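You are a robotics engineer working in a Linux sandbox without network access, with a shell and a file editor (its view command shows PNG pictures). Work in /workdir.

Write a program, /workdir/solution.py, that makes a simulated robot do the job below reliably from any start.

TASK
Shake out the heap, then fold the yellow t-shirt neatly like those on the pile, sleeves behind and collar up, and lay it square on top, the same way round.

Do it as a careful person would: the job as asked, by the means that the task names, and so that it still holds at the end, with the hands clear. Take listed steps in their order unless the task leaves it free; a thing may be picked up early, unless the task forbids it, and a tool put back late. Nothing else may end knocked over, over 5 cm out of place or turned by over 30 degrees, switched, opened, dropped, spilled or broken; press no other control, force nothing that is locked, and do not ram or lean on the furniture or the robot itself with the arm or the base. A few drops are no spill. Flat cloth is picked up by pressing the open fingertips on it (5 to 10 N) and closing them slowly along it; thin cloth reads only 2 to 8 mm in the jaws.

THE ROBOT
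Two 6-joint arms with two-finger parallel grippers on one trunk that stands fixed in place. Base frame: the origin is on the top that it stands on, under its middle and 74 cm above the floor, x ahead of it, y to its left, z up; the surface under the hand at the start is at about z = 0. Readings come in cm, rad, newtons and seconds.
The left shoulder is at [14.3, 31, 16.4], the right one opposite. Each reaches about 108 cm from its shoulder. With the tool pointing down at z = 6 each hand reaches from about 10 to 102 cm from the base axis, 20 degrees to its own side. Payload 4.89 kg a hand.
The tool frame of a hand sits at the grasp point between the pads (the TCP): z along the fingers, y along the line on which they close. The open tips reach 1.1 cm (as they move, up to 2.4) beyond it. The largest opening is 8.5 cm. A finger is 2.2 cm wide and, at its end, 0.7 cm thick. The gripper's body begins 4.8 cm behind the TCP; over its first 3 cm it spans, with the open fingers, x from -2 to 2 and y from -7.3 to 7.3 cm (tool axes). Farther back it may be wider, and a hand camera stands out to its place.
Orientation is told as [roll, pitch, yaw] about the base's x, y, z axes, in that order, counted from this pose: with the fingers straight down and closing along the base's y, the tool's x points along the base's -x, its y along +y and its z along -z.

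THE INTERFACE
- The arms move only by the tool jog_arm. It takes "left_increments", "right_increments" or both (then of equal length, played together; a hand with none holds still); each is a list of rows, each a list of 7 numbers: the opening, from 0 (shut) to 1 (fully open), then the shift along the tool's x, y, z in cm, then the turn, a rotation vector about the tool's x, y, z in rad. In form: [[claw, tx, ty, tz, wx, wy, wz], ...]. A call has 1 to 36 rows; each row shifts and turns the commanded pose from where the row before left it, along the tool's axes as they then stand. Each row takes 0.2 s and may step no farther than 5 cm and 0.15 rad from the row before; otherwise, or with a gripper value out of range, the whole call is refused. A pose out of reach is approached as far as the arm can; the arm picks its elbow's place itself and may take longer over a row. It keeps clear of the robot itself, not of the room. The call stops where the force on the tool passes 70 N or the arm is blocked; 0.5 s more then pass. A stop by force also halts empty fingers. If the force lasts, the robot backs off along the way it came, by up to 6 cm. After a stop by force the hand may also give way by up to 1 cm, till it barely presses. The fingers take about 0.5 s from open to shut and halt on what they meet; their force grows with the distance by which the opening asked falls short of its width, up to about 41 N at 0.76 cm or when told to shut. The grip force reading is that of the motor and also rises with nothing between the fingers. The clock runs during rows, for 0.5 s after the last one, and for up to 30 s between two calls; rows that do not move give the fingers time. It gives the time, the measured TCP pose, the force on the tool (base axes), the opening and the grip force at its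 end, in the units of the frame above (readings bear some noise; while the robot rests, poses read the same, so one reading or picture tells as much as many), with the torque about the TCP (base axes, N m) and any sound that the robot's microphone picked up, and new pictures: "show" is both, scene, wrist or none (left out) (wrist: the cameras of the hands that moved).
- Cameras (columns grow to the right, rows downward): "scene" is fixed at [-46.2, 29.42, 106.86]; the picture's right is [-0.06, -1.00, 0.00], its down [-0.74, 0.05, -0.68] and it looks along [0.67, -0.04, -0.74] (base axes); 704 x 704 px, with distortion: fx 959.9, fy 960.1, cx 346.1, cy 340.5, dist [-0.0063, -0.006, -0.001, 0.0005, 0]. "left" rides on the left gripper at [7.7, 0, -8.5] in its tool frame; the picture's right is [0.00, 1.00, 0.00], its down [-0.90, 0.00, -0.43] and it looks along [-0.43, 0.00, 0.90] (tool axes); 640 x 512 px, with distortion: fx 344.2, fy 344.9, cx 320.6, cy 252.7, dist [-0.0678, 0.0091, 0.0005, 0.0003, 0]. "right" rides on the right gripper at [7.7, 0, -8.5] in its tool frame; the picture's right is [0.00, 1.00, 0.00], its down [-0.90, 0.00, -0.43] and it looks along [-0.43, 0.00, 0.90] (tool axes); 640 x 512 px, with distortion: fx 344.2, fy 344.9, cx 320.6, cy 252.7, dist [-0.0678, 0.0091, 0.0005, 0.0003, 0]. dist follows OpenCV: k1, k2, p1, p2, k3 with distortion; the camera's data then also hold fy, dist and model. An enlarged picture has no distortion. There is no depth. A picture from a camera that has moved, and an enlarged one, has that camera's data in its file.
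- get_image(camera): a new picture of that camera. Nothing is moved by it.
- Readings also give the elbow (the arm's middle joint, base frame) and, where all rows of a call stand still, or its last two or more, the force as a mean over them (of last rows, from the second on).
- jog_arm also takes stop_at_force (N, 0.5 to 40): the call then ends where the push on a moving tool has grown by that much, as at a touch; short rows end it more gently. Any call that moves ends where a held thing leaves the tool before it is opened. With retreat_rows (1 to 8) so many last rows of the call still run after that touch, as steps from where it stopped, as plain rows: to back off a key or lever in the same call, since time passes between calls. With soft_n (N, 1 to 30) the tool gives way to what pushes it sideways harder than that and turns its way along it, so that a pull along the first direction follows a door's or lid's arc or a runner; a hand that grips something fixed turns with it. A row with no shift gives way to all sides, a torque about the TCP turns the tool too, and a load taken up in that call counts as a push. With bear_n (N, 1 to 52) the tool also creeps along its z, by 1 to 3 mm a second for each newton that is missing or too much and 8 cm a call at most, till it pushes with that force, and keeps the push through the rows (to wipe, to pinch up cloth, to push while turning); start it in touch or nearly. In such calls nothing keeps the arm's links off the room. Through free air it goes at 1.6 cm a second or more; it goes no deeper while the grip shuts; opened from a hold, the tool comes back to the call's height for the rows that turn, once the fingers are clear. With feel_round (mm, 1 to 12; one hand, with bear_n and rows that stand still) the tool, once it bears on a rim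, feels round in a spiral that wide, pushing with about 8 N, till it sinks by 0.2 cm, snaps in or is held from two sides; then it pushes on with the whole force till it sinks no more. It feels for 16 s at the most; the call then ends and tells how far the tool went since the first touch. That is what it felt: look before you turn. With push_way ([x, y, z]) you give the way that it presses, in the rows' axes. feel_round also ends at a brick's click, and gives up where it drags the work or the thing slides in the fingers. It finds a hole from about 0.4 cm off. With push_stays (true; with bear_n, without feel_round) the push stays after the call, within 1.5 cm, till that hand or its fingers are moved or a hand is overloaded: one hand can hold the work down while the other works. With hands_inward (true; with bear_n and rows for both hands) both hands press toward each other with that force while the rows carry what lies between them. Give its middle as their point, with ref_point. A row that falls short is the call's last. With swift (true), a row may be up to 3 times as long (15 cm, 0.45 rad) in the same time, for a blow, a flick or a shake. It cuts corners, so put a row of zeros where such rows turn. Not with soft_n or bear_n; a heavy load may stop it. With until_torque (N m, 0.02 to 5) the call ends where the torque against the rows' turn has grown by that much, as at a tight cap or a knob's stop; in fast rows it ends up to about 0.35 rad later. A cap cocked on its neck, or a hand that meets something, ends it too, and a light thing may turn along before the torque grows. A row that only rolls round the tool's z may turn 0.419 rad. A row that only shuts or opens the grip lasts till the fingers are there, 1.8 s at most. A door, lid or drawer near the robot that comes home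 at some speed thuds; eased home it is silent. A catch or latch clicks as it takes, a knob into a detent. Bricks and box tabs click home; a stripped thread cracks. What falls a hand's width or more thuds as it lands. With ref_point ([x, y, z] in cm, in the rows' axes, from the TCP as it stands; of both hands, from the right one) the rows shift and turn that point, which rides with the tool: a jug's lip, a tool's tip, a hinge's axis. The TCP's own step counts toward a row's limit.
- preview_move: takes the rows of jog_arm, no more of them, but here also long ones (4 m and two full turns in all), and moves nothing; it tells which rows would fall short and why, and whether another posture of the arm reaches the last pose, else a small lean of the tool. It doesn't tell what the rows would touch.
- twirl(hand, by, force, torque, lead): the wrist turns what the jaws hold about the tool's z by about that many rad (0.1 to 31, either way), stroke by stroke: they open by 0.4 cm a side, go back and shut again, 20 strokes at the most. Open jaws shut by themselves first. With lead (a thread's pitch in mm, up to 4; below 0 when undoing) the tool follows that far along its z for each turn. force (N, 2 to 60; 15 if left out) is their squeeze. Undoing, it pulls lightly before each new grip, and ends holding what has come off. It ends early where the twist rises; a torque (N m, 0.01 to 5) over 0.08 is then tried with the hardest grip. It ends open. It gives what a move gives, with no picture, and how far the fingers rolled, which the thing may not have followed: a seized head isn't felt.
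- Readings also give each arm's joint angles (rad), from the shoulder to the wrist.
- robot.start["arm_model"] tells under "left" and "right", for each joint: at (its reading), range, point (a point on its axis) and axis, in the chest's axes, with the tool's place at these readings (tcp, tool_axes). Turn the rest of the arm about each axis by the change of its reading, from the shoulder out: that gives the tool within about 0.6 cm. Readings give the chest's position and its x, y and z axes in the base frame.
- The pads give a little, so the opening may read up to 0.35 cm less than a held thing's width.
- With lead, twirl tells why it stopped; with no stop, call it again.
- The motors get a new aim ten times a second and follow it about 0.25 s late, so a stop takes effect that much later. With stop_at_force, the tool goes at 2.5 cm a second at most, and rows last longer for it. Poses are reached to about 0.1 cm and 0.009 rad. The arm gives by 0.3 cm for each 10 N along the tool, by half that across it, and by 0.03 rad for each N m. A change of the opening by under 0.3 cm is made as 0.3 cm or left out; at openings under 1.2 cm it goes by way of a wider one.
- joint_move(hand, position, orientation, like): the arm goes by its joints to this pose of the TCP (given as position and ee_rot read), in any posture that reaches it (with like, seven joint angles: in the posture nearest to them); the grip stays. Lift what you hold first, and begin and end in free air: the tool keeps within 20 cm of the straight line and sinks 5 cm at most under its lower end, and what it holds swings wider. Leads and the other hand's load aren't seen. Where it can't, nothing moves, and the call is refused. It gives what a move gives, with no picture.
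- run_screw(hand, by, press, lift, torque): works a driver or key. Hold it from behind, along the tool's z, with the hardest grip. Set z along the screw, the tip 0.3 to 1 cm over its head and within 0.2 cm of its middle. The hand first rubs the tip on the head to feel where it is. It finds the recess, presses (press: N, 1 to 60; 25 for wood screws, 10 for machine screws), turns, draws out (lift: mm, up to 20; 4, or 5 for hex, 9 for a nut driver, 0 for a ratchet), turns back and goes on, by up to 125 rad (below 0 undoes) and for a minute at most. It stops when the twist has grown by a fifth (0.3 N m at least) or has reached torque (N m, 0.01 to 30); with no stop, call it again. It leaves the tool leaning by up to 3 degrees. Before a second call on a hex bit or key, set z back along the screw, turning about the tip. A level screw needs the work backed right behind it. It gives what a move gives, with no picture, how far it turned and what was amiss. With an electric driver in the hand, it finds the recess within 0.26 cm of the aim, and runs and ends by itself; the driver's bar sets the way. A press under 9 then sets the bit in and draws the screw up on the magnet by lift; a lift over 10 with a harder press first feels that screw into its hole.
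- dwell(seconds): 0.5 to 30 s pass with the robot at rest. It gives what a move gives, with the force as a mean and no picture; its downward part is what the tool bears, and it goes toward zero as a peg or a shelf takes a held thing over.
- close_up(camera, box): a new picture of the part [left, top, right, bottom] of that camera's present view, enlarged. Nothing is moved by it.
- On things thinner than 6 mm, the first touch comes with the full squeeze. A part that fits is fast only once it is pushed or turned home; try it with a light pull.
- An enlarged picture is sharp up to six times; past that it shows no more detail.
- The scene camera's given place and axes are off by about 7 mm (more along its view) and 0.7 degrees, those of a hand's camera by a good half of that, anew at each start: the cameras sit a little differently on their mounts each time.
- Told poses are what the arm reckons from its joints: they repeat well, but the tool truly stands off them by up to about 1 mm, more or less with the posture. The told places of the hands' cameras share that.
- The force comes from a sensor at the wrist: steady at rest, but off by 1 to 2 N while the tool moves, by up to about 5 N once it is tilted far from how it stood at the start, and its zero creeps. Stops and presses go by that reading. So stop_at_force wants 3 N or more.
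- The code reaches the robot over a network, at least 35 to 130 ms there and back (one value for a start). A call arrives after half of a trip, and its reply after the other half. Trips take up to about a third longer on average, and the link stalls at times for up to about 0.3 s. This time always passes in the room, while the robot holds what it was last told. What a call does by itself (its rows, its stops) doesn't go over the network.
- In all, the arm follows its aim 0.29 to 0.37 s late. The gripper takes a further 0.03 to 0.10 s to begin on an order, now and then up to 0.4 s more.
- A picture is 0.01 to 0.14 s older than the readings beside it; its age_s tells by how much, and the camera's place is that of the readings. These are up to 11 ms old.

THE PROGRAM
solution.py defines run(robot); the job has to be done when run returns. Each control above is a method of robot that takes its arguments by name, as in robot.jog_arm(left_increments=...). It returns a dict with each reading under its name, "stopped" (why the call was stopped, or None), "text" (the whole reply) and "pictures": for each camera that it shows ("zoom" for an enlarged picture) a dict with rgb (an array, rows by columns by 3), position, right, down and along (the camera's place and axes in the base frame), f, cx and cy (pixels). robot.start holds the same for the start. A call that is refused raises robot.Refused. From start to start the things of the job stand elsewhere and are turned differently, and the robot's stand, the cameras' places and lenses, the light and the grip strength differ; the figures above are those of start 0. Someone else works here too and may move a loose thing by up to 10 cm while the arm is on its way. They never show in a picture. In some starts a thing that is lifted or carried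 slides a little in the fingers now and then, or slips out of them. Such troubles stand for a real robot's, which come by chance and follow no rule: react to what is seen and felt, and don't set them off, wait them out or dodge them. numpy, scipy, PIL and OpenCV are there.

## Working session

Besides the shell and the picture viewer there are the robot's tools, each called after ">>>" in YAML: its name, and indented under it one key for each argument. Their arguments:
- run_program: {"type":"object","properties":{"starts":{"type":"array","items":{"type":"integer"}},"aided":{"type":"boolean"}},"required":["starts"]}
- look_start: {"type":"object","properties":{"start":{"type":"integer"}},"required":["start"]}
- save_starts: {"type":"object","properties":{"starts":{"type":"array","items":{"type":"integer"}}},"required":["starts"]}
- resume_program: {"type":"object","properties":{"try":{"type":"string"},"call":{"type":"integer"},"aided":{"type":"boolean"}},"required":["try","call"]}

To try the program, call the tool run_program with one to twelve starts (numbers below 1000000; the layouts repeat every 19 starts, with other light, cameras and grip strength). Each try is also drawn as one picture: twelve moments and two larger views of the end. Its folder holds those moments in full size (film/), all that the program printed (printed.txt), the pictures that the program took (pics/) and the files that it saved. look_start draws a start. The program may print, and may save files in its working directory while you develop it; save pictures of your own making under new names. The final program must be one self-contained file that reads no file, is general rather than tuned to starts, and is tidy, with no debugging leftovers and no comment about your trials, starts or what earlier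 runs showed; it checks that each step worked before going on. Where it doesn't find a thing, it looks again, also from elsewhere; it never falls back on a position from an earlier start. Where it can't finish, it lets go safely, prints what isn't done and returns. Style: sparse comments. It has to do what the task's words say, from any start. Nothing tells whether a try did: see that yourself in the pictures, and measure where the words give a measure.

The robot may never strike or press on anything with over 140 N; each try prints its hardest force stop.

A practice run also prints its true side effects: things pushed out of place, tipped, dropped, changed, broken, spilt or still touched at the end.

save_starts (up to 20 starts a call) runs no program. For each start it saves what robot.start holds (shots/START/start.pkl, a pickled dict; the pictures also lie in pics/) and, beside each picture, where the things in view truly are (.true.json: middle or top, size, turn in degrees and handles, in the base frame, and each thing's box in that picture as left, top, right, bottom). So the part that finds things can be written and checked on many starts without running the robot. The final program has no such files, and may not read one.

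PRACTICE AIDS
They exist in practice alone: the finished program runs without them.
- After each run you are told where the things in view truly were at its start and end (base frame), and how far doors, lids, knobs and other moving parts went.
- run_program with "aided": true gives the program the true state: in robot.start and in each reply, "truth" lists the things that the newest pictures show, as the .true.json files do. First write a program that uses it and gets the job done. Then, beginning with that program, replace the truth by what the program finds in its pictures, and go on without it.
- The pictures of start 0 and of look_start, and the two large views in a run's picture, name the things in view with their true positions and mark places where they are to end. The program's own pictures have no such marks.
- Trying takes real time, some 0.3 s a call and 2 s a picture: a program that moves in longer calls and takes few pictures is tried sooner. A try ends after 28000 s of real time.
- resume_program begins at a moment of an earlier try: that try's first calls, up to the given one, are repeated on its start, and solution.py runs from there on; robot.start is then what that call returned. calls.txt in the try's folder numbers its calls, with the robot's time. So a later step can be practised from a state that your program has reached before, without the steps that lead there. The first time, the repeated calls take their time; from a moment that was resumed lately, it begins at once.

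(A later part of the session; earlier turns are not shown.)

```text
    side 1 edge [ 1.1  1.   0.7  0.3  0.2  0.2  0.3  0.2  0.1 -0.1 -0.2 -0.3 -0.6] bulge 1.0 hem 48.3 [11.2 18.1] -5.9
    choose: room 3.0 cost 1.6
    left [56.6 20. ] [-24. -25.   5.]
    right [55.3  7.1] [ 23. -18. -14.]
    choose: room 1.7 cost 1.9
    land [array([-10.,  15.,  -9.]), array([ 19., -14., -11.])]
[2934|157] pinched l[56.2, 19.4, 3.0] F[-1.3, 2.6, 11.1] w0.28 r[55.3, 8.0, 2.7] F[-1.5, -1.0, 11.1] w0.32
[2996|161] carried l[23.7, 23.3, 6.7] F[0.8, -1.2, 1.2] w0.28 r[21.2, 11.2, 6.5] F[1.4, 1.2, 0.4] w0.32
  v09_look area 462
    truth H [[17.1, 18.2, 4.3], [22.9, 16.0, 5.4]] S [[21.9, 7.8, 1.5], [23.5, 17.6, 1.7]] N [11.7, 18.2, 0.2] open 0.28 top 6.2
    packet a [ 0.5 24.4] b [-9.5 11. ] nose [np.float64(24.2), np.float64(24.1)] hem 46.6 station 44.9
    choose: room 9.4 cost 0.0
  v10_pile area 437
    truth H [[17.1, 18.2, 4.3], [22.9, 16.0, 5.4]] S [[21.9, 7.8, 1.5], [23.5, 17.6, 1.7]] N [11.7, 18.2, 0.2] open 0.28 top 6.2
pile [ 28.8 -20.4] -22.6 [23.6 21.2  5.1]
    choose: room 3.5 cost 0.0
    wedge [array([-33., -10., -90.]), array([ 33., -10.,  78.])]
[3158|179] pinched l[35.4, 23.5, 2.8] F[0.2, -2.4, 8.8] w0.72 r[33.8, 8.9, 2.9] F[0.8, 0.5, 8.2] w0.72
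    hang edges [11.6 -7.4] middle 2.1
    truth H [[45.6, -23.0, 9.4], [43.3, -28.7, 8.0]] S [[40.6, -35.4, 15.9], [43.5, -26.1, 11.8]] N [46.6, -28.0, 5.3] open 0.08 top 30.9 box [[38.2, -32.8, 13.1], [43.1, -36.8, 13.2], [50.6, -17.3, 11.6], [44.6, -16.7, 12.5]]
    hang edges [11.  -8.1] middle 1.5
    truth H [[45.7, -23.4, 9.2], [43.8, -29.4, 8.2]] S [[40.8, -35.8, 16.4], [43.5, -26.6, 11.8]] N [46.7, -29.0, 5.4] open 0.08 top 31.0 box [[38.4, -33.0, 13.5], [43.1, -37.5, 12.5], [50.4, -16.9, 6.7], [44.8, -17.2, 12.1]]
    slant -0.56 hands' middle 0.3
    choose: room 2.1 cost 0.6
    place [array([  -9.,  -16., -111.]), array([ 0.,  0., 67.])]
[3387|193] carried l[25.0, -10.0, 10.6] F[1.3, -0.8, 3.7] w0.68 r[17.8, -23.4, 10.8] F[0.6, 0.6, 0.5] w0.64
    choose: room 9.4 cost 0.0
  v15_end area 487
    truth H [[39.4, -20.3, 6.9], [37.2, -27.9, 7.1]] S [[27.4, -31.1, 7.3], [35.1, -23.8, 6.7]] N [39.9, -26.7, 4.8] open 0.3 top 9.8 box [[15.2, -24.8, 8.6], [35.8, -34.6, 7.5], [45.1, -14.7, 5.9], [23.6, -7.2, 7.8]]
    truth blue [28.6, -20.3, 5.2] -23.0
    edges off (rear, right / front, left) [[1.0, -0.4], [1.1, 0.8]] fill 0.92 print 43
The yellow shirt lies folded on the pile.

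start 80: the program ran to its end; ended at 448 s after 179 calls; force stops 0; side effects: none; picture: runs/035_start80/film.png
truly, at the start (base frame, cm): yellow t-shirt middle [31.5, 29.6, 3.5], its own corners (two of the hem, then the upper outer ends) [[23.4, 29.2, 0.2], [30.8, 31.8, 0.1], [34.1, 19.9, 0.1], [24.7, 36.3, 0.3]], the middle of its top edge [41.2, 25.3, 0.2], 18% lying open; folded blue t-shirt middle [25.8, -21.8, 5.2], turned -78.0 degrees; folded red t-shirt middle [26.5, -21.9, 3.1], turned -77.0 degrees; folded grey t-shirt middle [26.9, -21.1, 1.0], turned -80.0 degrees
truly, at the end (base frame, cm): yellow t-shirt middle [54.0, 5.1, 1.5], its own corners (two of the hem, then the upper outer ends) [[50.0, 24.6, 0.4], [51.7, 28.4, 0.2], [44.1, -0.2, 1.0], [52.8, -2.2, 0.1]], the middle of its top edge [55.5, -10.0, 3.6], 41% lying open; folded blue t-shirt middle [25.8, -21.8, 5.2], turned -78.0 degrees; folded red t-shirt middle [26.5, -21.9, 3.1], turned -77.0 degrees; folded grey t-shirt middle [26.9, -21.1, 1.0], turned -80.0 degrees
8 r[43.8, -6.1, 49.8] F[-0.9, 3.3, -0.4] w0.48
    choose: room 2.8 cost 0.0
[5258|344] across l[53.6, 36.9, 3.6] F[-0.6, -2.8, 5.0] w0.48 r[53.7, -2.1, 3.6] F[-2.8, 1.8, 1.0] w0.45
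  v21_look area 689
    truth H [[44.0, 37.0, 0.9], [41.1, 35.5, 0.2]] S [[37.1, 9.9, 0.7], [49.0, 10.3, 0.1]] N [54.9, 5.0, 0.5] open 0.41 top 4.3
    neck fits [1.05, 0.91, 0.87]
    pairs []
    choose: room 2.0 cost 0.9
[5397|361] pinched l[55.4, 38.0, 2.7] F[1.0, -0.5, 9.4] w0.9 r[38.0, -22.0, 38.0] F[0.1, 0.5, -0.8] w4.22
[5540|372] laid l[46.9, 37.0, 3.6] F[0.4, -1.4, 3.1] w0.51 r[38.1, -22.0, 38.0] F[0.2, 0.5, -0.6] w4.22
  v22_line area 457
    truth H [[49.7, 34.1, 0.3], [49.4, 28.6, 2.4]] S [[43.1, 13.3, 0.1], [45.2, 4.7, 4.1]] N [48.0, 7.2, 1.9] open 0.28 top 4.9
    choose: room 5.2 cost 0.2
[5713|385] pinched l[46.9, 37.0, 3.5] F[0.5, -0.9, 2.7] w0.51 r[42.6, 1.7, 2.7] F[0.8, 0.3, 7.2] w0.8
    length 35.7
[5877|397] laid l[31.9, 31.9, 57.9] F[0.6, -0.4, 1.0] w4.22 r[52.0, -24.2, 3.6] F[-0.3, 1.1, 0.9] w0.48
  v23_line area 540
    truth H [[42.2, 11.9, 0.2], [44.3, 12.6, 0.2]] S [[45.5, -8.1, 0.7], [59.8, -13.7, 0.9]] N [55.6, -19.3, 2.3] open 0.33 top 5.1
    choose: room 4.2 cost 0.2
[5997|406] pinched l[49.4, 19.1, 2.7] F[-0.9, -0.3, 8.2] w0.38 r[52.0, -24.2, 3.7] F[-0.4, 1.0, 0.4] w0.48
    length 43.5
[6116|417] laid l[46.9, 37.1, 3.5] F[-0.2, -1.1, 2.1] w0.35 r[37.9, -21.9, 37.9] F[0.0, 0.3, -0.2] w4.22
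  v24_line area 563
    truth H [[47.7, 27.9, 0.2], [49.1, 31.0, 0.2]] S [[48.2, 5.2, 0.1], [52.0, -5.4, 3.0]] N [48.9, -4.9, 1.7] open 0.34 top 5.0
    choose: room 4.8 cost 0.2
[6256|430] pinched l[46.9, 37.0, 3.5] F[0.2, -0.4, 2.1] w0.35 r[48.6, -8.8, 2.6] F[1.2, 0.9, 7.5] w0.7
    length 45.9
stopped: stopped in row 9 (right hand): the force on the tool changed by as much as was asked; the commanded pose now lies on the row's line, as far along as t
[6326|437] taut l[44.1, 34.0, 49.9] F[0.1, -4.2, 0.5] w0.35 r[44.0, -18.2, 49.8] F[-0.9, 3.4, -0.5] w0.38
    choose: room 2.8 cost 0.0
[6383|442] across l[53.6, 37.0, 3.5] F[0.6, -4.7, 0.7] w0.35 r[53.9, -14.2, 3.6] F[-3.0, 4.8, -0.1] w0.38
  v25_look area 682
    truth H [[50.0, 24.6, 0.4], [51.7, 28.4, 0.2]] S [[44.1, -0.2, 1.0], [52.8, -2.2, 0.1]] N [55.5, -10.0, 3.6] open 0.41 top 5.0
    neck fits [1.08, 0.72, 1.19]
Trying again: enough
[6409|448] trouble l[42.2, 17.6, 50.1] F[0.1, 0.4, 1.3] w8.51 r[37.8, -21.9, 38.0] F[0.3, 0.4, -0.2] w4.29
Not done: the shirt is not folded on the pile, because enough

start 81: the program ran to its end; ended at 440 s after 183 calls; force stops 0; side effects: none; picture: runs/035_start81/film.png
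truly, at the start (base frame, cm): yellow t-shirt middle [28.8, 28.5, 3.5], its own corners (two of the hem, then the upper outer ends) [[20.7, 28.9, 0.2], [28.3, 30.8, 0.1], [30.5, 18.7, 0.1], [22.6, 35.7, 0.3]], the middle of its top edge [38.1, 23.4, 0.2], 17% lying open; folded blue t-shirt middle [20.5, -13.8, 5.2], turned -76.0 degrees; folded red t-shirt middle [21.1, -13.9, 3.1], turned -74.0 degrees; folded grey t-shirt middle [21.6, -13.1, 1.0], turned -77.0 degrees
truly, at the end (base frame, cm): yellow t-shirt middle [49.8, 19.6, 0.7], its own corners (two of the hem, then the upper outer ends) [[34.1, 3.9, 0.2], [54.5, -10.4, 0.8], [37.2, 17.7, 0.2], [38.3, 39.7, 0.2]], the middle of its top edge [52.7, 39.8, 1.5], 55% lying open; folded blue t-shirt middle [20.5, -13.8, 5.2], turned -76.0 degrees; folded red t-shirt middle [21.1, -13.9, 3.1], turned -74.0 degrees; folded grey t-shirt middle [21.6, -13.1, 1.0], turned -77.0 degrees
-12.3, 49.8] F[0.6, 3.5, 0.2] w0.29
    choose: room 2.3 cost 0.0
[4907|331] across l[53.7, 41.2, 3.6] F[-2.2, -4.8, 5.9] w0.67 r[53.9, -8.0, 3.5] F[0.8, 2.7, 0.1] w0.29
  v16_look area 874
    truth H [[34.2, 5.5, 0.2], [55.2, -8.4, 1.3]] S [[36.7, 20.3, 2.1], [40.6, 41.5, 0.1]] N [53.7, 41.7, 1.2] open 0.51 top 4.0
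    neck fits [1.12, 0.81, 0.49]
    choose: room 5.7 cost 0.0
[5063|350] pinched l[39.5, 25.2, 2.8] F[0.2, -1.9, 7.4] w0.64 r[41.5, 2.7, 2.7] F[1.0, 2.0, 7.4] w0.32
[5165|359] carried l[19.3, 37.0, 3.5] F[4.2, -2.2, 1.6] w0.29 r[19.4, 11.2, 3.6] F[0.1, 5.0, 0.9] w0.29
  v17_look area 728
    truth H [[7.2, 20.9, 0.2], [30.4, 7.9, 0.2]] S [[17.1, 31.6, 2.6], [28.1, 38.1, 0.1]] N [35.7, 45.5, 1.8] open 0.42 top 4.0
    neck fits [0.81, 0.88, 0.7]
    pairs []
    choose: room 2.9 cost 0.1
[5262|377] pinched l[37.7, 44.4, 2.7] F[-0.2, 0.6, 8.4] w0.61 r[38.0, -22.0, 38.1] F[0.1, 0.1, 0.6] w4.29
[5374|388] laid l[47.1, 37.0, 3.6] F[0.6, -1.3, 1.3] w0.58 r[38.0, -22.0, 38.1] F[0.1, 0.5, 0.7] w4.29
  v18_line area 515
    truth H [[49.7, 6.2, 0.2], [45.5, -8.8, 1.0]] S [[46.5, 23.5, 0.1], [52.1, 25.4, 2.2]] N [46.1, 37.4, 2.4] open 0.31 top 4.8
    choose: room 4.9 cost 0.2
[5594|402] pinched l[47.0, 36.9, 3.6] F[0.5, -0.9, 1.7] w0.58 r[46.9, -5.8, 2.7] F[0.5, 1.3, 7.3] w0.32
    length 42.8
[5714|414] laid l[32.2, 32.0, 58.0] F[-0.1, -0.2, -0.4] w4.32 r[52.2, -23.9, 3.5] F[0.2, 1.5, 1.1] w0.29
  v19_line area 722
    truth H [[43.3, -5.2, 0.2], [49.5, -24.8, 1.3]] S [[51.0, 7.8, 0.1], [58.5, 20.8, 0.1]] N [39.1, 20.1, 0.4] open 0.43 top 3.5
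    choose: room 4.9 cost 0.3
[5812|423] pinched l[43.3, 22.0, 2.6] F[1.1, -1.4, 7.8] w0.35 r[52.2, -23.9, 3.5] F[0.6, 1.0, 0.9] w0.29
    length 46.8
stopped: stopped in row 9 (right hand): the force on the tool changed by as much as was asked; the commanded pose now lies on the row's line, as far along as t
[5911|430] taut l[44.1, 37.8, 49.6] F[0.3, -3.7, -1.3] w0.35 r[44.0, -15.8, 49.9] F[0.7, 3.8, 0.2] w0.29
    choose: room 2.3 cost 0.0
[5974|436] across l[53.7, 41.1, 3.5] F[-1.6, -5.3, -0.1] w0.35 r[53.8, -11.5, 3.6] F[1.4, 4.0, 0.5] w0.29
  v20_look area 945
    truth H [[34.1, 3.9, 0.2], [54.5, -10.4, 0.8]] S [[37.2, 17.7, 0.2], [38.3, 39.7, 0.2]] N [52.7, 39.8, 1.5] open 0.55 top 4.4
    neck fits [1.02, 0.82, 0.54]
Trying again: enough
[6018|440] trouble l[41.9, 23.0, 49.9] F[0.1, 0.8, -0.2] w8.51 r[38.0, -22.0, 38.1] F[0.0, 0.8, 0.1] w4.29
Not done: the shirt is not folded on the pile, because enough

start 82: the program ran to its end; ended at 297 s after 122 calls; force stops 0; side effects: none; picture: runs/035_start82/film.png
truly, at the start (base frame, cm): yellow t-shirt middle [27.6, 27.3, 3.5], its own corners (two of the hem, then the upper outer ends) [[19.6, 26.7, 0.2], [26.9, 29.5, 0.1], [30.6, 17.8, 0.1], [20.7, 33.8, 0.3]], the middle of its top edge [37.5, 23.4, 0.2], 17% lying open; folded blue t-shirt middle [18.9, -14.4, 5.2], turned -91.0 degrees; folded red t-shirt middle [19.2, -15.1, 3.1], turned -90.0 degrees; folded grey t-shirt middle [19.7, -14.7, 1.0], turned -93.0 degrees
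truly, at the end (base frame, cm): yellow t-shirt middle [18.5, -15.1, 7.7], its own corners (two of the hem, then the upper outer ends) [[29.2, -12.1, 7.8], [29.1, -17.9, 7.2], [19.5, -21.5, 9.0], [19.6, -7.8, 7.9]], the middle of its top edge [31.5, -15.9, 5.9], 27% lying open; folded blue t-shirt middle [18.9, -14.4, 5.2], turned -91.0 degrees; folded red t-shirt middle [19.2, -15.1, 3.1], turned -90.0 degrees; folded grey t-shirt middle [19.7, -14.7, 1.0], turned -93.0 degrees
12_look area 779
    truth H [[57.3, 23.1, 2.8], [58.3, 19.5, 2.3]] S [[23.3, 15.9, 1.1], [26.1, 28.2, 1.1]] N [12.1, 21.7, 0.2] open 0.46 top 4.4
    side 1 edge [-0.3 -0.3 -0.5 -0.7 -0.6 -0.5 -0.4 -0.3 -0.3 -0.2 -0.  -0.1  0. ] bulge 0.2 hem 47.5 [11.8 21.6] -1.2
    choose: room 2.1 cost 1.6
    left [56.  27.9] [-24. -25.  10.]
    right [55.7 14.6] [ 23. -18.  -9.]
    choose: room 2.4 cost 2.4
    land [array([-12.,  29.,  -7.]), array([ 19., -14.,  -6.])]
[4204|254] pinched l[55.8, 27.0, 2.7] F[-1.3, 0.0, 10.0] w0.32 r[55.7, 15.4, 2.7] F[-2.9, -2.8, 8.7] w0.36
[4267|258] carried l[24.2, 28.0, 6.3] F[1.0, -1.3, 2.5] w0.32 r[22.1, 15.7, 6.2] F[0.9, -0.7, 0.4] w0.36
  v13_look area 388
    truth H [[23.4, 23.8, 6.1], [23.0, 22.3, 7.2]] S [[23.4, 15.9, 0.9], [26.1, 27.8, 0.9]] N [12.1, 21.7, 0.2] open 0.24 top 7.8
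    packet a [ 0.5 23.1] b [-8.1  9.6] nose [np.float64(22.5), np.float64(23.1)] hem 45.9 station 44.2
    choose: room 7.5 cost 0.0
  v14_pile area 435
    truth H [[23.4, 23.8, 6.1], [23.0, 22.3, 7.2]] S [[23.4, 15.9, 0.9], [26.1, 27.8, 0.9]] N [12.1, 21.7, 0.2] open 0.24 top 7.8
pile [ 18.8 -14.7] -0.6 [23.6 21.2  5.7]
    choose: room 3.6 cost 0.0
    wedge [array([-33., -10., -85.]), array([ 33., -10.,  82.])]
[4500|276] pinched l[33.4, 29.1, 2.7] F[-1.0, -2.6, 9.2] w0.84 r[33.8, 14.4, 2.7] F[1.7, 1.1, 8.2] w0.92
    hang edges [10.5 -6.5] middle 2.0
    truth H [[34.9, -12.3, 9.9], [36.0, -16.3, 9.1]] S [[37.1, -20.9, 19.2], [36.8, -7.7, 20.8]] N [38.2, -14.0, 7.4] open 0.08 top 32.2 box [[31.2, -21.9, 10.6], [37.9, -23.7, 24.5], [37.9, -3.7, 13.4], [31.3, -6.9, 10.6]]
    hang edges [10. -7.] middle 1.5
    truth H [[35.6, -12.9, 9.8], [36.4, -17.1, 9.5]] S [[37.4, -21.2, 19.6], [36.7, -7.9, 20.5]] N [38.6, -15.0, 7.5] open 0.08 top 32.6 box [[31.3, -22.5, 11.2], [38.1, -23.9, 25.1], [38.3, -4.3, 13.1], [35.5, -4.3, 13.2]]
    slant -0.6 hands' middle 0.3
    choose: room 1.8 cost 1.1
    place [array([ -9., -16., -89.]), array([ 0.,  0., 89.])]
[4770|290] carried l[12.2, -6.5, 11.0] F[0.6, -2.3, 0.8] w0.72 r[10.2, -21.5, 11.4] F[1.6, 0.6, 0.6] w0.76
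    choose: room 7.5 cost 0.0
  v19_end area 441
    truth H [[29.2, -12.1, 7.8], [29.1, -17.9, 7.2]] S [[19.5, -21.5, 9.0], [19.6, -7.8, 7.9]] N [31.5, -15.9, 5.9] open 0.27 top 10.1 box [[7.2, -23.5, 9.3], [29.6, -23.8, 7.5], [29.9, -5.2, 7.0], [9.2, -5.2, 7.4]]
    edges off (rear, right / front, left) [[0.1, 0.6], [0.9, -0.5]] fill 0.9 print 41
The yellow shirt lies folded on the pile.

start 83: the program ran to its end; ended at 327 s after 163 calls; force stops 0; side effects: none; picture: runs/035_start83/film.png
truly, at the start (base frame, cm): yellow t-shirt middle [28.8, 20.2, 3.5], its own corners (two of the hem, then the upper outer ends) [[20.9, 22.0, 0.2], [28.7, 22.5, 0.1], [28.6, 10.1, 0.1], [24.1, 28.4, 0.3]], the middle of its top edge [36.9, 13.4, 0.2], 17% lying open
truly, at the end (base frame, cm): yellow t-shirt middle [13.7, -22.2, 7.7], its own corners (two of the hem, then the upper outer ends) [[23.4, -20.7, 7.0], [23.1, -28.0, 7.5], [16.7, -32.1, 6.7], [16.1, -23.2, 7.3]], the middle of its top edge [25.9, -23.3, 6.4], 27% lying open; folded blue t-shirt middle [15.0, -21.4, 5.2], turned -97.0 degrees; folded red t-shirt middle [15.2, -22.5, 3.1], turned -96.0 degrees; folded grey t-shirt middle [15.8, -22.2, 1.0], turned -98.0 degrees
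], [16.0, -23.2, 7.3]] N [25.8, -23.1, 6.4] open 0.27 top 10.2 box [[4.0, -29.4, 6.7], [23.6, -34.3, 7.0], [27.2, -15.0, 7.3], [4.5, -10.5, 8.0]]
[4096|254] top l[32.0, 32.0, 58.0] F[-0.2, -0.7, 0.5] w4.31 r[13.2, -24.0, 16.2] F[0.2, 0.0, 0.4] w0.0
    choose: room 1.1 cost 2.2
[4124|261] pinched l[32.0, 32.0, 58.1] F[-0.6, -0.7, 1.0] w4.31 r[13.3, -23.8, 12.0] F[-0.5, -0.5, 0.3] w0.0
[4240|272] pinched l[32.0, 32.0, 58.1] F[-0.4, -0.6, 0.3] w4.31 r[13.3, -24.3, 9.2] F[-0.7, -0.2, 6.2] w0.0
[4290|279] pinched l[32.0, 32.0, 58.1] F[-0.6, -0.5, 0.2] w4.31 r[13.3, -23.8, 11.4] F[0.1, 0.0, 0.4] w0.0
Trying again: the fingers did not catch the cloth
[4296|280] trouble l[32.0, 32.0, 58.1] F[-0.4, -0.5, 0.1] w4.31 r[13.2, -23.4, 13.3] F[-1.0, -1.2, -0.4] w4.23
  v19_look area 599
    truth H [[23.4, -20.7, 7.0], [23.1, -28.0, 7.5]] S [[16.6, -32.1, 6.7], [16.1, -23.2, 7.3]] N [25.9, -23.3, 6.4] open 0.27 top 9.7 box [[3.6, -29.2, 7.3], [23.7, -34.4, 6.8], [27.1, -15.4, 7.5], [4.6, -10.7, 8.4]]
    pairs []
    choose: room 1.8 cost 1.0
  v20_heap area 527
    truth H [[23.4, -20.7, 7.0], [23.1, -28.0, 7.5]] S [[16.7, -32.1, 6.7], [16.1, -23.2, 7.3]] N [25.9, -23.3, 6.4] open 0.27 top 9.7 box [[3.2, -29.3, 7.1], [23.7, -34.4, 6.8], [27.1, -15.3, 7.5], [4.6, -10.7, 8.4]]
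  v21_look area 519
    truth H [[23.4, -20.7, 7.0], [23.1, -28.0, 7.5]] S [[16.7, -32.1, 6.7], [16.1, -23.2, 7.3]] N [25.9, -23.3, 6.4] open 0.27 top 9.7 box [[3.2, -29.3, 6.9], [23.7, -34.4, 6.8], [27.1, -15.3, 7.5], [4.6, -10.7, 8.4]]
    choose: room 3.6 cost 0.5
  v22_heap area 537
    truth H [[23.4, -20.7, 7.0], [23.1, -28.0, 7.5]] S [[16.7, -32.1, 6.7], [16.1, -23.2, 7.3]] N [25.9, -23.3, 6.4] open 0.27 top 9.8 box [[3.1, -29.3, 6.9], [23.7, -34.4, 6.8], [27.1, -15.3, 7.5], [4.5, -10.7, 8.4]]
[4627|306] top l[32.1, 32.0, 58.1] F[-0.6, -1.0, 0.3] w4.23 r[13.0, -24.1, 16.2] F[0.3, -0.6, 0.0] w0.0
    choose: room 1.3 cost 2.4
[4662|312] pinched l[32.1, 32.0, 58.1] F[-0.4, -0.9, 0.6] w4.23 r[12.9, -24.1, 11.4] F[-0.3, -0.8, 0.3] w0.0
[4677|318] pinched l[32.1, 32.0, 58.1] F[-0.6, -1.2, 0.5] w4.23 r[13.0, -24.0, 12.0] F[0.2, -0.3, 0.1] w0.0
[4694|326] pinched l[32.1, 32.0, 58.1] F[-0.6, -1.3, 0.4] w4.23 r[12.9, -24.1, 11.3] F[0.2, -0.9, -0.6] w0.0
Trying again: the fingers did not catch the cloth
[4702|327] trouble l[32.1, 32.0, 58.1] F[-0.8, -0.9, 0.9] w4.23 r[13.2, -23.8, 13.2] F[-0.1, -0.7, -1.0] w4.2
Not done: the shirt is not folded on the pile, because the fingers did not catch the cloth

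start 84: the program ran to its end; ended at 200 s after 83 calls; force stops 0; side effects: none; picture: runs/035_start84/film.png
truly, at the start (base frame, cm): yellow t-shirt middle [26.0, 28.6, 3.5], its own corners (two of the hem, then the upper outer ends) [[18.2, 30.8, 0.2], [26.0, 30.9, 0.1], [25.4, 18.6, 0.1], [21.7, 37.0, 0.3]], the middle of its top edge [33.9, 21.5, 0.2], 17% lying open; folded blue t-shirt middle [22.2, -19.1, 5.2], turned -75.0 degrees; folded red t-shirt middle [22.9, -19.2, 3.1], turned -74.0 degrees; folded grey t-shirt middle [23.3, -18.4, 1.0], turned -76.0 degrees
truly, at the end (base frame, cm): yellow t-shirt middle [21.4, -19.5, 7.6], its own corners (two of the hem, then the upper outer ends) [[30.5, -15.8, 7.1], [30.6, -21.8, 7.5], [25.4, -19.4, 7.3], [23.6, -9.3, 6.5]], the middle of its top edge [33.9, -15.1, 5.8], 29% lying open; folded blue t-shirt middle [22.2, -19.1, 5.2], turned -75.0 degrees; folded red t-shirt middle [22.9, -19.2, 3.1], turned -74.0 degrees; folded grey t-shirt middle [23.3, -18.4, 1.0], turned -76.0 degrees
-0. -15.  16.] [ 36. -24.   4.]
[2713|137] pinched l[25.4, 32.4, 3.0] F[0.2, 1.3, 7.2] w0.72 r[55.4, 30.8, 2.8] F[0.4, 2.3, 8.9] w0.36
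[2816|140] carried l[24.8, 20.6, 4.8] F[0.8, 0.3, 0.6] w0.39 r[54.3, 18.1, 3.6] F[-1.0, 1.4, -0.1] w0.36
  v08_look area 816
    truth H [[57.1, 16.8, 3.0], [56.6, 14.3, 2.1]] S [[23.1, 16.6, 3.3], [23.9, 27.6, 3.2]] N [12.5, 18.4, 0.2] open 0.47 top 3.7
    side 1 edge [-0.6 -0.7  0.5 -0.8 -0.9 -0.9 -0.8 -0.8 -0.9 -0.9 -0.9 -1.  -1. ] bulge 1.4 hem 47.5 [11.6 17.9] -1.0
    choose: room 2.0 cost 1.4
    left [56.3 23.4] [-23. -18.   7.]
    right [56.1 10.4] [ 23. -18.  -9.]
    choose: room 1.8 cost 1.9
    land [array([-10.,  15.,  -4.]), array([ 19., -14.,  -6.])]
[2908|152] pinched l[56.2, 22.6, 2.7] F[-0.1, 0.0, 9.6] w0.39 r[56.1, 11.3, 2.7] F[-1.6, -0.9, 9.1] w0.36
[2950|156] carried l[23.7, 22.7, 6.6] F[0.1, -1.1, 0.5] w0.39 r[22.2, 10.6, 6.4] F[-0.3, 0.8, 0.4] w0.36
  v09_look area 429
    truth H [[22.3, 18.4, 5.8], [20.8, 15.7, 5.7]] S [[22.0, 17.2, 2.0], [23.9, 27.5, 3.2]] N [12.4, 18.4, 0.2] open 0.26 top 6.5
    packet a [ 0.2 23.8] b [-10.3   8.7] nose [np.float64(22.8), np.float64(23.7)] hem 46.2 station 44.5
    choose: room 8.1 cost 0.0
  v10_pile area 438
    truth H [[22.3, 18.4, 5.8], [20.8, 15.7, 5.7]] S [[22.0, 17.2, 2.0], [23.9, 27.5, 3.2]] N [12.4, 18.4, 0.2] open 0.26 top 6.5
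pile [ 21.9 -19.2] 15.7 [23.7 21.2  6.2]
    choose: room 3.6 cost 0.0
    wedge [array([-33., -10., -85.]), array([ 33., -10.,  82.])]
[3207|180] pinched l[33.8, 24.0, 2.8] F[-0.6, -1.8, 9.5] w0.81 r[34.4, 9.2, 2.8] F[-0.5, 1.3, 8.5] w0.81
    hang edges [ 9.9 -8.8] middle 0.5
    truth H [[37.5, -12.4, 10.1], [39.4, -17.7, 10.5]] S [[38.1, -14.0, 16.9], [34.0, -5.4, 16.8]] N [39.9, -12.0, 7.5] open 0.08 top 32.8 box [[34.3, -4.6, 18.1], [35.9, -22.3, 11.2], [42.8, -23.4, 26.2], [38.0, -3.6, 10.3]]
    slant -0.13 hands' middle -0.4
    choose: room 2.0 cost 1.8
    place [array([ -2., -18., -74.]), array([ 33.,  14., 110.])]
[3430|192] carried l[12.2, -14.2, 11.7] F[-0.2, -1.8, -0.5] w0.69 r[17.6, -27.8, 11.5] F[1.2, -0.1, 1.9] w0.69
    choose: room 8.1 cost 0.0
  v13_end area 492
    truth H [[30.5, -15.8, 7.1], [30.6, -21.8, 7.5]] S [[25.4, -19.4, 7.3], [23.6, -9.3, 6.5]] N [33.9, -15.1, 5.8] open 0.29 top 10.8 box [[8.5, -13.1, 8.7], [13.4, -31.2, 9.3], [35.3, -26.2, 7.4], [32.7, -7.9, 7.3]]
    edges off (rear, right / front, left) [[-0.4, -0.3], [1.1, -0.4]] fill 0.92 print 42
The yellow shirt lies folded on the pile.

start 85: the program ran to its end; ended at 377 s after 151 calls; force stops 0; side effects: paint tee is still touched; picture: runs/035_start85/film.png
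truly, at the start (base frame, cm): yellow t-shirt middle [26.6, 27.2, 3.5], its own corners (two of the hem, then the upper outer ends) [[19.3, 30.6, 0.2], [27.0, 29.5, 0.1], [24.4, 17.5, 0.1], [23.7, 36.3, 0.3]], the middle of its top edge [33.2, 18.9, 0.2], 17% lying open
truly, at the end (base frame, cm): yellow t-shirt middle [14.1, -21.1, 7.7], its own corners (two of the hem, then the upper outer ends) [[23.9, -20.4, 6.6], [20.6, -27.4, 6.8], [18.9, -30.5, 7.3], [18.6, -13.1, 6.8]], the middle of its top edge [27.0, -19.5, 5.4], 28% lying open; folded blue t-shirt middle [14.5, -20.3, 5.2], turned -95.0 degrees; folded red t-shirt middle [14.6, -21.3, 3.1], turned -93.0 degrees; folded grey t-shirt middle [15.2, -20.9, 1.0], turned -96.0 degrees
hed l[22.6, 34.8, 2.9] F[1.3, 1.7, 10.6] w0.65 r[54.6, 35.7, 2.7] F[-1.0, 1.6, 9.3] w0.32
[4856|323] carried l[23.6, 21.8, 4.6] F[1.4, -2.2, 2.1] w0.4 r[54.8, 22.3, 3.6] F[0.3, 2.6, -0.6] w0.29
  v17_look area 783
    truth H [[59.8, 21.3, 3.4], [56.6, 19.5, 2.0]] S [[23.3, 10.4, 1.9], [22.4, 25.3, 1.8]] N [12.8, 19.0, 0.3] open 0.46 top 4.2
    side 1 edge [-1.9 -1.7 -1.8 -1.7 -1.8 -1.7 -1.8 -1.9 -2.  -2.3 -2.2 -2.3 -2.2] bulge 0.2 hem 48.2 [12.3 17.5] 5.8
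    choose: room 2.4 cost 2.5
    left [56.2 27.3] [-22. -13.  27.]
    right [57.5 14.7] [ 26. -31.  -8.]
    choose: room 1.4 cost 2.1
    land [array([-10.,  15.,   3.]), array([ 19., -14.,   1.])]
[4936|335] pinched l[56.1, 26.5, 2.7] F[-1.7, 1.1, 10.0] w0.21 r[57.5, 15.8, 2.6] F[-2.2, -1.3, 11.9] w0.32
[4978|339] carried l[23.5, 23.6, 6.6] F[-0.6, 0.6, 0.6] w0.21 r[23.5, 11.4, 6.2] F[1.1, 0.8, -0.1] w0.29
  v18_look area 439
    truth H [[20.6, 16.5, 7.9], [20.5, 14.9, 5.1]] S [[23.5, 10.3, 1.7], [22.7, 25.5, 1.6]] N [13.1, 19.2, 0.2] open 0.27 top 7.9
    packet a [ 0.5 24.9] b [-10.3   8.4] nose [np.float64(24.7), np.float64(24.7)] hem 46.3 station 44.6
    choose: room 4.8 cost 0.0
  v19_pile area 435
    truth H [[20.6, 16.5, 7.9], [20.5, 14.9, 5.1]] S [[23.5, 10.3, 1.7], [22.7, 25.5, 1.6]] N [13.1, 19.2, 0.2] open 0.27 top 7.9
pile [ 14.2 -20.7] -4.2 [23.6 21.1  5.5]
    choose: room 3.2 cost 0.0
    wedge [array([-33., -10., -78.]), array([ 33., -10.,  89.])]
[5111|357] pinched l[35.5, 26.2, 2.7] F[-1.2, -0.4, 9.4] w0.84 r[36.8, 11.5, 2.6] F[0.5, 1.5, 8.0] w0.84
    hang edges [10.7 -9. ] middle 0.9
    truth H [[30.9, -21.3, 8.6], [29.4, -26.1, 11.6]] S [[30.4, -29.5, 14.3], [32.0, -13.4, 15.8]] N [33.7, -19.1, 6.1] open 0.08 top 31.8 box [[25.9, -17.0, 11.2], [27.7, -31.3, 14.1], [32.4, -31.8, 10.6], [32.9, -10.3, 9.3]]
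    slant -0.25 hands' middle -0.5
    choose: room 1.1 cost 4.7
    place [array([-40., -32., -82.]), array([-10.,  34.,  83.])]
  tight 0.9 (0.9, 'right', 'ownfore', 'cam', 8)
[5229|369] carried l[8.2, -12.4, 10.2] F[-2.0, -1.1, 3.2] w0.68 r[4.2, -26.3, 10.7] F[0.5, 2.0, 1.6] w0.76
    choose: room 4.8 cost 0.0
  v22_end area 449
    truth H [[23.9, -20.4, 6.6], [20.6, -27.4, 6.8]] S [[18.9, -30.5, 7.3], [18.6, -13.1, 6.8]] N [27.0, -19.5, 5.4] open 0.28 top 10.5 box [[5.3, -11.6, 8.6], [5.0, -30.2, 7.3], [26.5, -30.6, 7.0], [27.2, -11.4, 6.7]]
    edges off (rear, right / front, left) [[0.6, -0.2], [1.3, -0.5]] fill 0.89 print 43
The yellow shirt lies folded on the pile.

start 86: the program ran to its end; ended at 199 s after 83 calls; force stops 0; side effects: none; picture: runs/035_start86/film.png
truly, at the start (base frame, cm): yellow t-shirt middle [30.4, 20.0, 3.5], its own corners (two of the hem, then the upper outer ends) [[22.8, 17.1, 0.2], [29.1, 21.9, 0.1], [35.9, 11.6, 0.1], [21.9, 24.2, 0.3]], the middle of its top edge [41.0, 18.9, 0.2], 17% lying open; folded blue t-shirt middle [24.9, -22.9, 5.2], turned -99.0 degrees; folded red t-shirt middle [25.0, -24.2, 3.1], turned -98.0 degrees; folded grey t-shirt middle [25.7, -23.9, 1.0], turned -101.0 degrees
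truly, at the end (base frame, cm): yellow t-shirt middle [23.7, -24.2, 7.7], its own corners (two of the hem, then the upper outer ends) [[33.2, -23.7, 7.7], [34.0, -30.2, 6.8], [20.0, -26.2, 7.4], [25.4, -27.7, 7.2]], the middle of its top edge [36.9, -26.4, 6.1], 29% lying open; folded blue t-shirt middle [24.9, -22.9, 5.2], turned -99.0 degrees; folded red t-shirt middle [25.0, -24.2, 3.1], turned -98.0 degrees; folded grey t-shirt middle [25.7, -23.9, 1.0], turned -101.0 degrees
.  31.5] [  0. -21.  13.] [ 38. -28.  -3.]
[2622|130] pinched l[27.1, 37.7, 3.0] F[1.1, 1.8, 7.4] w0.32 r[55.5, 29.4, 2.8] F[0.9, 0.5, 8.8] w0.4
[2717|134] carried l[24.8, 16.2, 4.9] F[0.6, 1.6, 1.5] w0.29 r[53.6, 17.6, 3.6] F[0.8, -1.4, 0.5] w0.4
  v08_look area 827
    truth H [[56.6, 17.1, 3.3], [58.3, 16.5, 2.3]] S [[28.4, 15.4, 2.0], [25.7, 16.3, 0.6]] N [12.7, 18.4, 0.2] open 0.48 top 4.4
    side 1 edge [-0.2 -0.  -0.  -0.2 -0.2 -0.1 -0.2 -0.3 -0.4 -0.5 -0.7 -0.9 -1. ] bulge 0.2 hem 47.7 [11.5 18.2] -2.7
    choose: room 2.5 cost 1.6
    left [56.  22.4] [-24. -25.   8.]
    right [55.4  9.6] [ 23. -18. -10.]
    choose: room 1.6 cost 1.9
    land [array([-10.,  15.,  -5.]), array([ 19., -14.,  -7.])]
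[2858|147] pinched l[55.9, 21.7, 2.7] F[-2.7, 1.3, 9.1] w0.35 r[55.2, 10.4, 2.9] F[0.0, -1.6, 9.6] w0.35
[2915|151] carried l[23.4, 23.6, 6.5] F[0.1, 0.2, 0.5] w0.35 r[21.7, 11.5, 6.4] F[0.2, -0.1, 0.8] w0.35
  v09_look area 424
    truth H [[22.4, 19.1, 6.2], [23.6, 17.4, 6.3]] S [[28.1, 15.8, 1.3], [25.6, 16.2, 0.5]] N [12.7, 18.4, 0.2] open 0.26 top 6.6
    packet a [ 0.3 23. ] b [-9.6  9.9] nose [np.float64(22.6), np.float64(22.8)] hem 46.0 station 44.3
    choose: room 5.9 cost 0.0
  v10_pile area 436
    truth H [[22.4, 19.1, 6.2], [23.6, 17.4, 6.3]] S [[28.1, 15.8, 1.3], [25.6, 16.2, 0.5]] N [12.7, 18.4, 0.2] open 0.26 top 6.6
pile [ 24.8 -23.8] -8.9 [23.6 21.2  6.6]
    choose: room 3.5 cost 0.0
    wedge [array([-33., -10., -86.]), array([ 33., -10.,  81.])]
[3198|178] pinched l[33.5, 24.7, 2.8] F[0.0, -0.6, 9.1] w0.77 r[33.2, 9.9, 2.9] F[0.3, -0.5, 8.2] w0.83
    hang edges [10. -8.] middle 1.0
    truth H [[41.4, -24.0, 11.3], [40.4, -27.5, 9.4]] S [[41.9, -28.4, 25.2], [43.0, -29.0, 20.8]] N [43.8, -26.2, 8.2] open 0.08 top 33.0 box [[37.6, -33.4, 15.0], [41.6, -36.5, 28.2], [45.3, -16.6, 24.9], [38.3, -17.3, 12.0]]
    slant -0.13 hands' middle 0.1
    choose: room 2.0 cost 2.3
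    place [array([ -0., -18., -99.]), array([46., 22., 90.])]
[3399|190] carried l[18.5, -14.5, 12.0] F[0.1, -1.3, 0.0] w0.72 r[18.4, -29.1, 11.3] F[0.9, 1.0, -2.7] w0.72
    choose: room 5.9 cost 0.0
  v13_end area 491
    truth H [[33.2, -23.7, 7.7], [34.0, -30.2, 6.8]] S [[20.0, -26.2, 7.4], [25.4, -27.7, 7.2]] N [36.9, -26.4, 6.1] open 0.29 top 11.0 box [[12.3, -31.7, 10.3], [33.0, -36.1, 7.4], [37.7, -18.2, 6.8], [15.2, -11.9, 7.8]]
    edges off (rear, right / front, left) [[0.1, -1.5], [1.0, -1.1]] fill 0.93 print 43
The yellow shirt lies folded on the pile.

start 87: the program ran to its end; ended at 197 s after 84 calls; force stops 0; side effects: none; picture: runs/035_start87/film.png
truly, at the start (base frame, cm): yellow t-shirt middle [23.6, 17.2, 3.5], its own corners (two of the hem, then the upper outer ends) [[15.8, 19.3, 0.2], [23.6, 19.5, 0.1], [23.1, 7.2, 0.1], [19.2, 25.6, 0.3]], the middle of its top edge [31.5, 10.2, 0.2], 18% lying open
truly, at the end (base frame, cm): yellow t-shirt middle [30.2, -28.3, 7.6], its own corners (two of the hem, then the upper outer ends) [[38.9, -24.1, 7.3], [37.8, -32.0, 6.8], [31.7, -36.7, 7.9], [35.1, -30.7, 7.3]], the middle of its top edge [43.8, -30.5, 5.6], 30% lying open; folded blue t-shirt middle [30.9, -27.8, 5.2], turned -96.0 degrees; folded red t-shirt middle [31.1, -28.9, 3.1], turned -95.0 degrees; folded grey t-shirt middle [31.7, -28.6, 1.0], turned -98.0 degrees
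.2] [  0. -21.  15.] [ 38. -28.  -1.]
[2725|136] pinched l[24.2, 40.6, 2.7] F[-0.1, 4.0, 9.7] w0.22 r[55.5, 30.2, 2.7] F[0.0, 0.8, 9.1] w0.22
[2829|139] carried l[22.7, 14.5, 5.0] F[-0.3, 1.0, 0.0] w0.18 r[53.8, 18.5, 3.5] F[-1.6, -1.2, 0.1] w0.22
  v08_look area 794
    truth H [[56.7, 17.0, 2.4], [57.6, 15.6, 1.5]] S [[24.6, 11.0, 1.9], [22.1, 15.4, 3.1]] N [12.5, 18.1, 0.2] open 0.47 top 4.5
    side 1 edge [-0.1  0.3  0.4  0.2  0.2  0.2  0.2  0.1 -0.  -0.4 -0.6 -0.7 -1.2] bulge 0.2 hem 47.7 [12.  17.7] -1.1
    choose: room 2.4 cost 1.8
    left [56.7 22.9] [-24. -25.   9.]
    right [56.4 10.9] [ 24. -25. -13.]
    choose: room 2.0 cost 2.2
    land [array([-10.,  15.,  -4.]), array([ 27., -13.,  -8.])]
[2924|151] pinched l[56.5, 22.1, 2.8] F[-0.9, 2.2, 10.0] w0.3 r[56.4, 11.8, 2.7] F[-2.9, -3.9, 7.6] w0.48
[2980|154] carried l[24.8, 23.8, 6.4] F[-0.2, 0.0, 0.0] w0.3 r[23.2, 12.4, 6.2] F[-0.4, -0.5, 0.6] w0.48
  v09_look area 421
    truth H [[22.1, 18.8, 5.6], [23.9, 17.3, 4.6]] S [[24.6, 10.8, 1.5], [22.2, 15.6, 1.6]] N [12.5, 18.1, 0.2] open 0.26 top 6.4
    packet a [ 0.4 23.7] b [-8.3 10.3] nose [np.float64(23.4), np.float64(23.1)] hem 46.1 station 44.4
    choose: room 7.7 cost 0.0
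  v10_pile area 447
    truth H [[22.1, 18.8, 5.6], [23.9, 17.3, 4.6]] S [[24.6, 10.8, 1.5], [22.2, 15.6, 1.6]] N [12.5, 18.1, 0.2] open 0.26 top 6.4
pile [ 30.2 -28.1] -6.3 [23.9 21.4  5.9]
    choose: room 3.5 cost 0.0
    wedge [array([-33., -10., -85.]), array([ 33., -10.,  82.])]
[3242|178] pinched l[34.6, 25.5, 2.8] F[-2.5, 0.8, 10.5] w0.7 r[34.1, 10.8, 2.7] F[1.1, 2.0, 8.4] w0.78
    hang edges [ 9.5 -9.3] middle 0.1
    truth H [[46.7, -25.1, 11.0], [44.5, -31.7, 11.5]] S [[47.0, -37.1, 18.6], [47.0, -31.8, 16.2]] N [50.1, -31.4, 6.8] open 0.08 top 33.0 box [[41.5, -36.6, 12.2], [48.5, -39.7, 19.4], [51.0, -20.0, 15.2], [44.0, -21.4, 12.2]]
    slant 0.28 hands' middle 0.5
    choose: room 2.2 cost 1.2
    place [array([  5., -17., -97.]), array([16.,  8., 85.])]
[3452|190] carried l[22.6, -18.8, 11.3] F[0.2, 0.4, -0.5] w0.59 r[22.8, -33.7, 11.4] F[0.7, 1.0, 0.2] w0.67
    choose: room 7.6 cost 0.0
  v13_end area 516
    truth H [[38.9, -24.1, 7.3], [37.8, -32.0, 6.8]] S [[31.7, -36.7, 7.9], [35.1, -30.7, 7.3]] N [43.8, -30.5, 5.6] open 0.3 top 9.8 box [[18.1, -36.3, 9.4], [42.1, -38.4, 7.3], [43.4, -19.0, 6.6], [20.3, -17.1, 7.5]]
    edges off (rear, right / front, left) [[-0.3, 0.1], [1.5, -0.0]] fill 0.94 print 40
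The yellow shirt lies folded on the pile.
```

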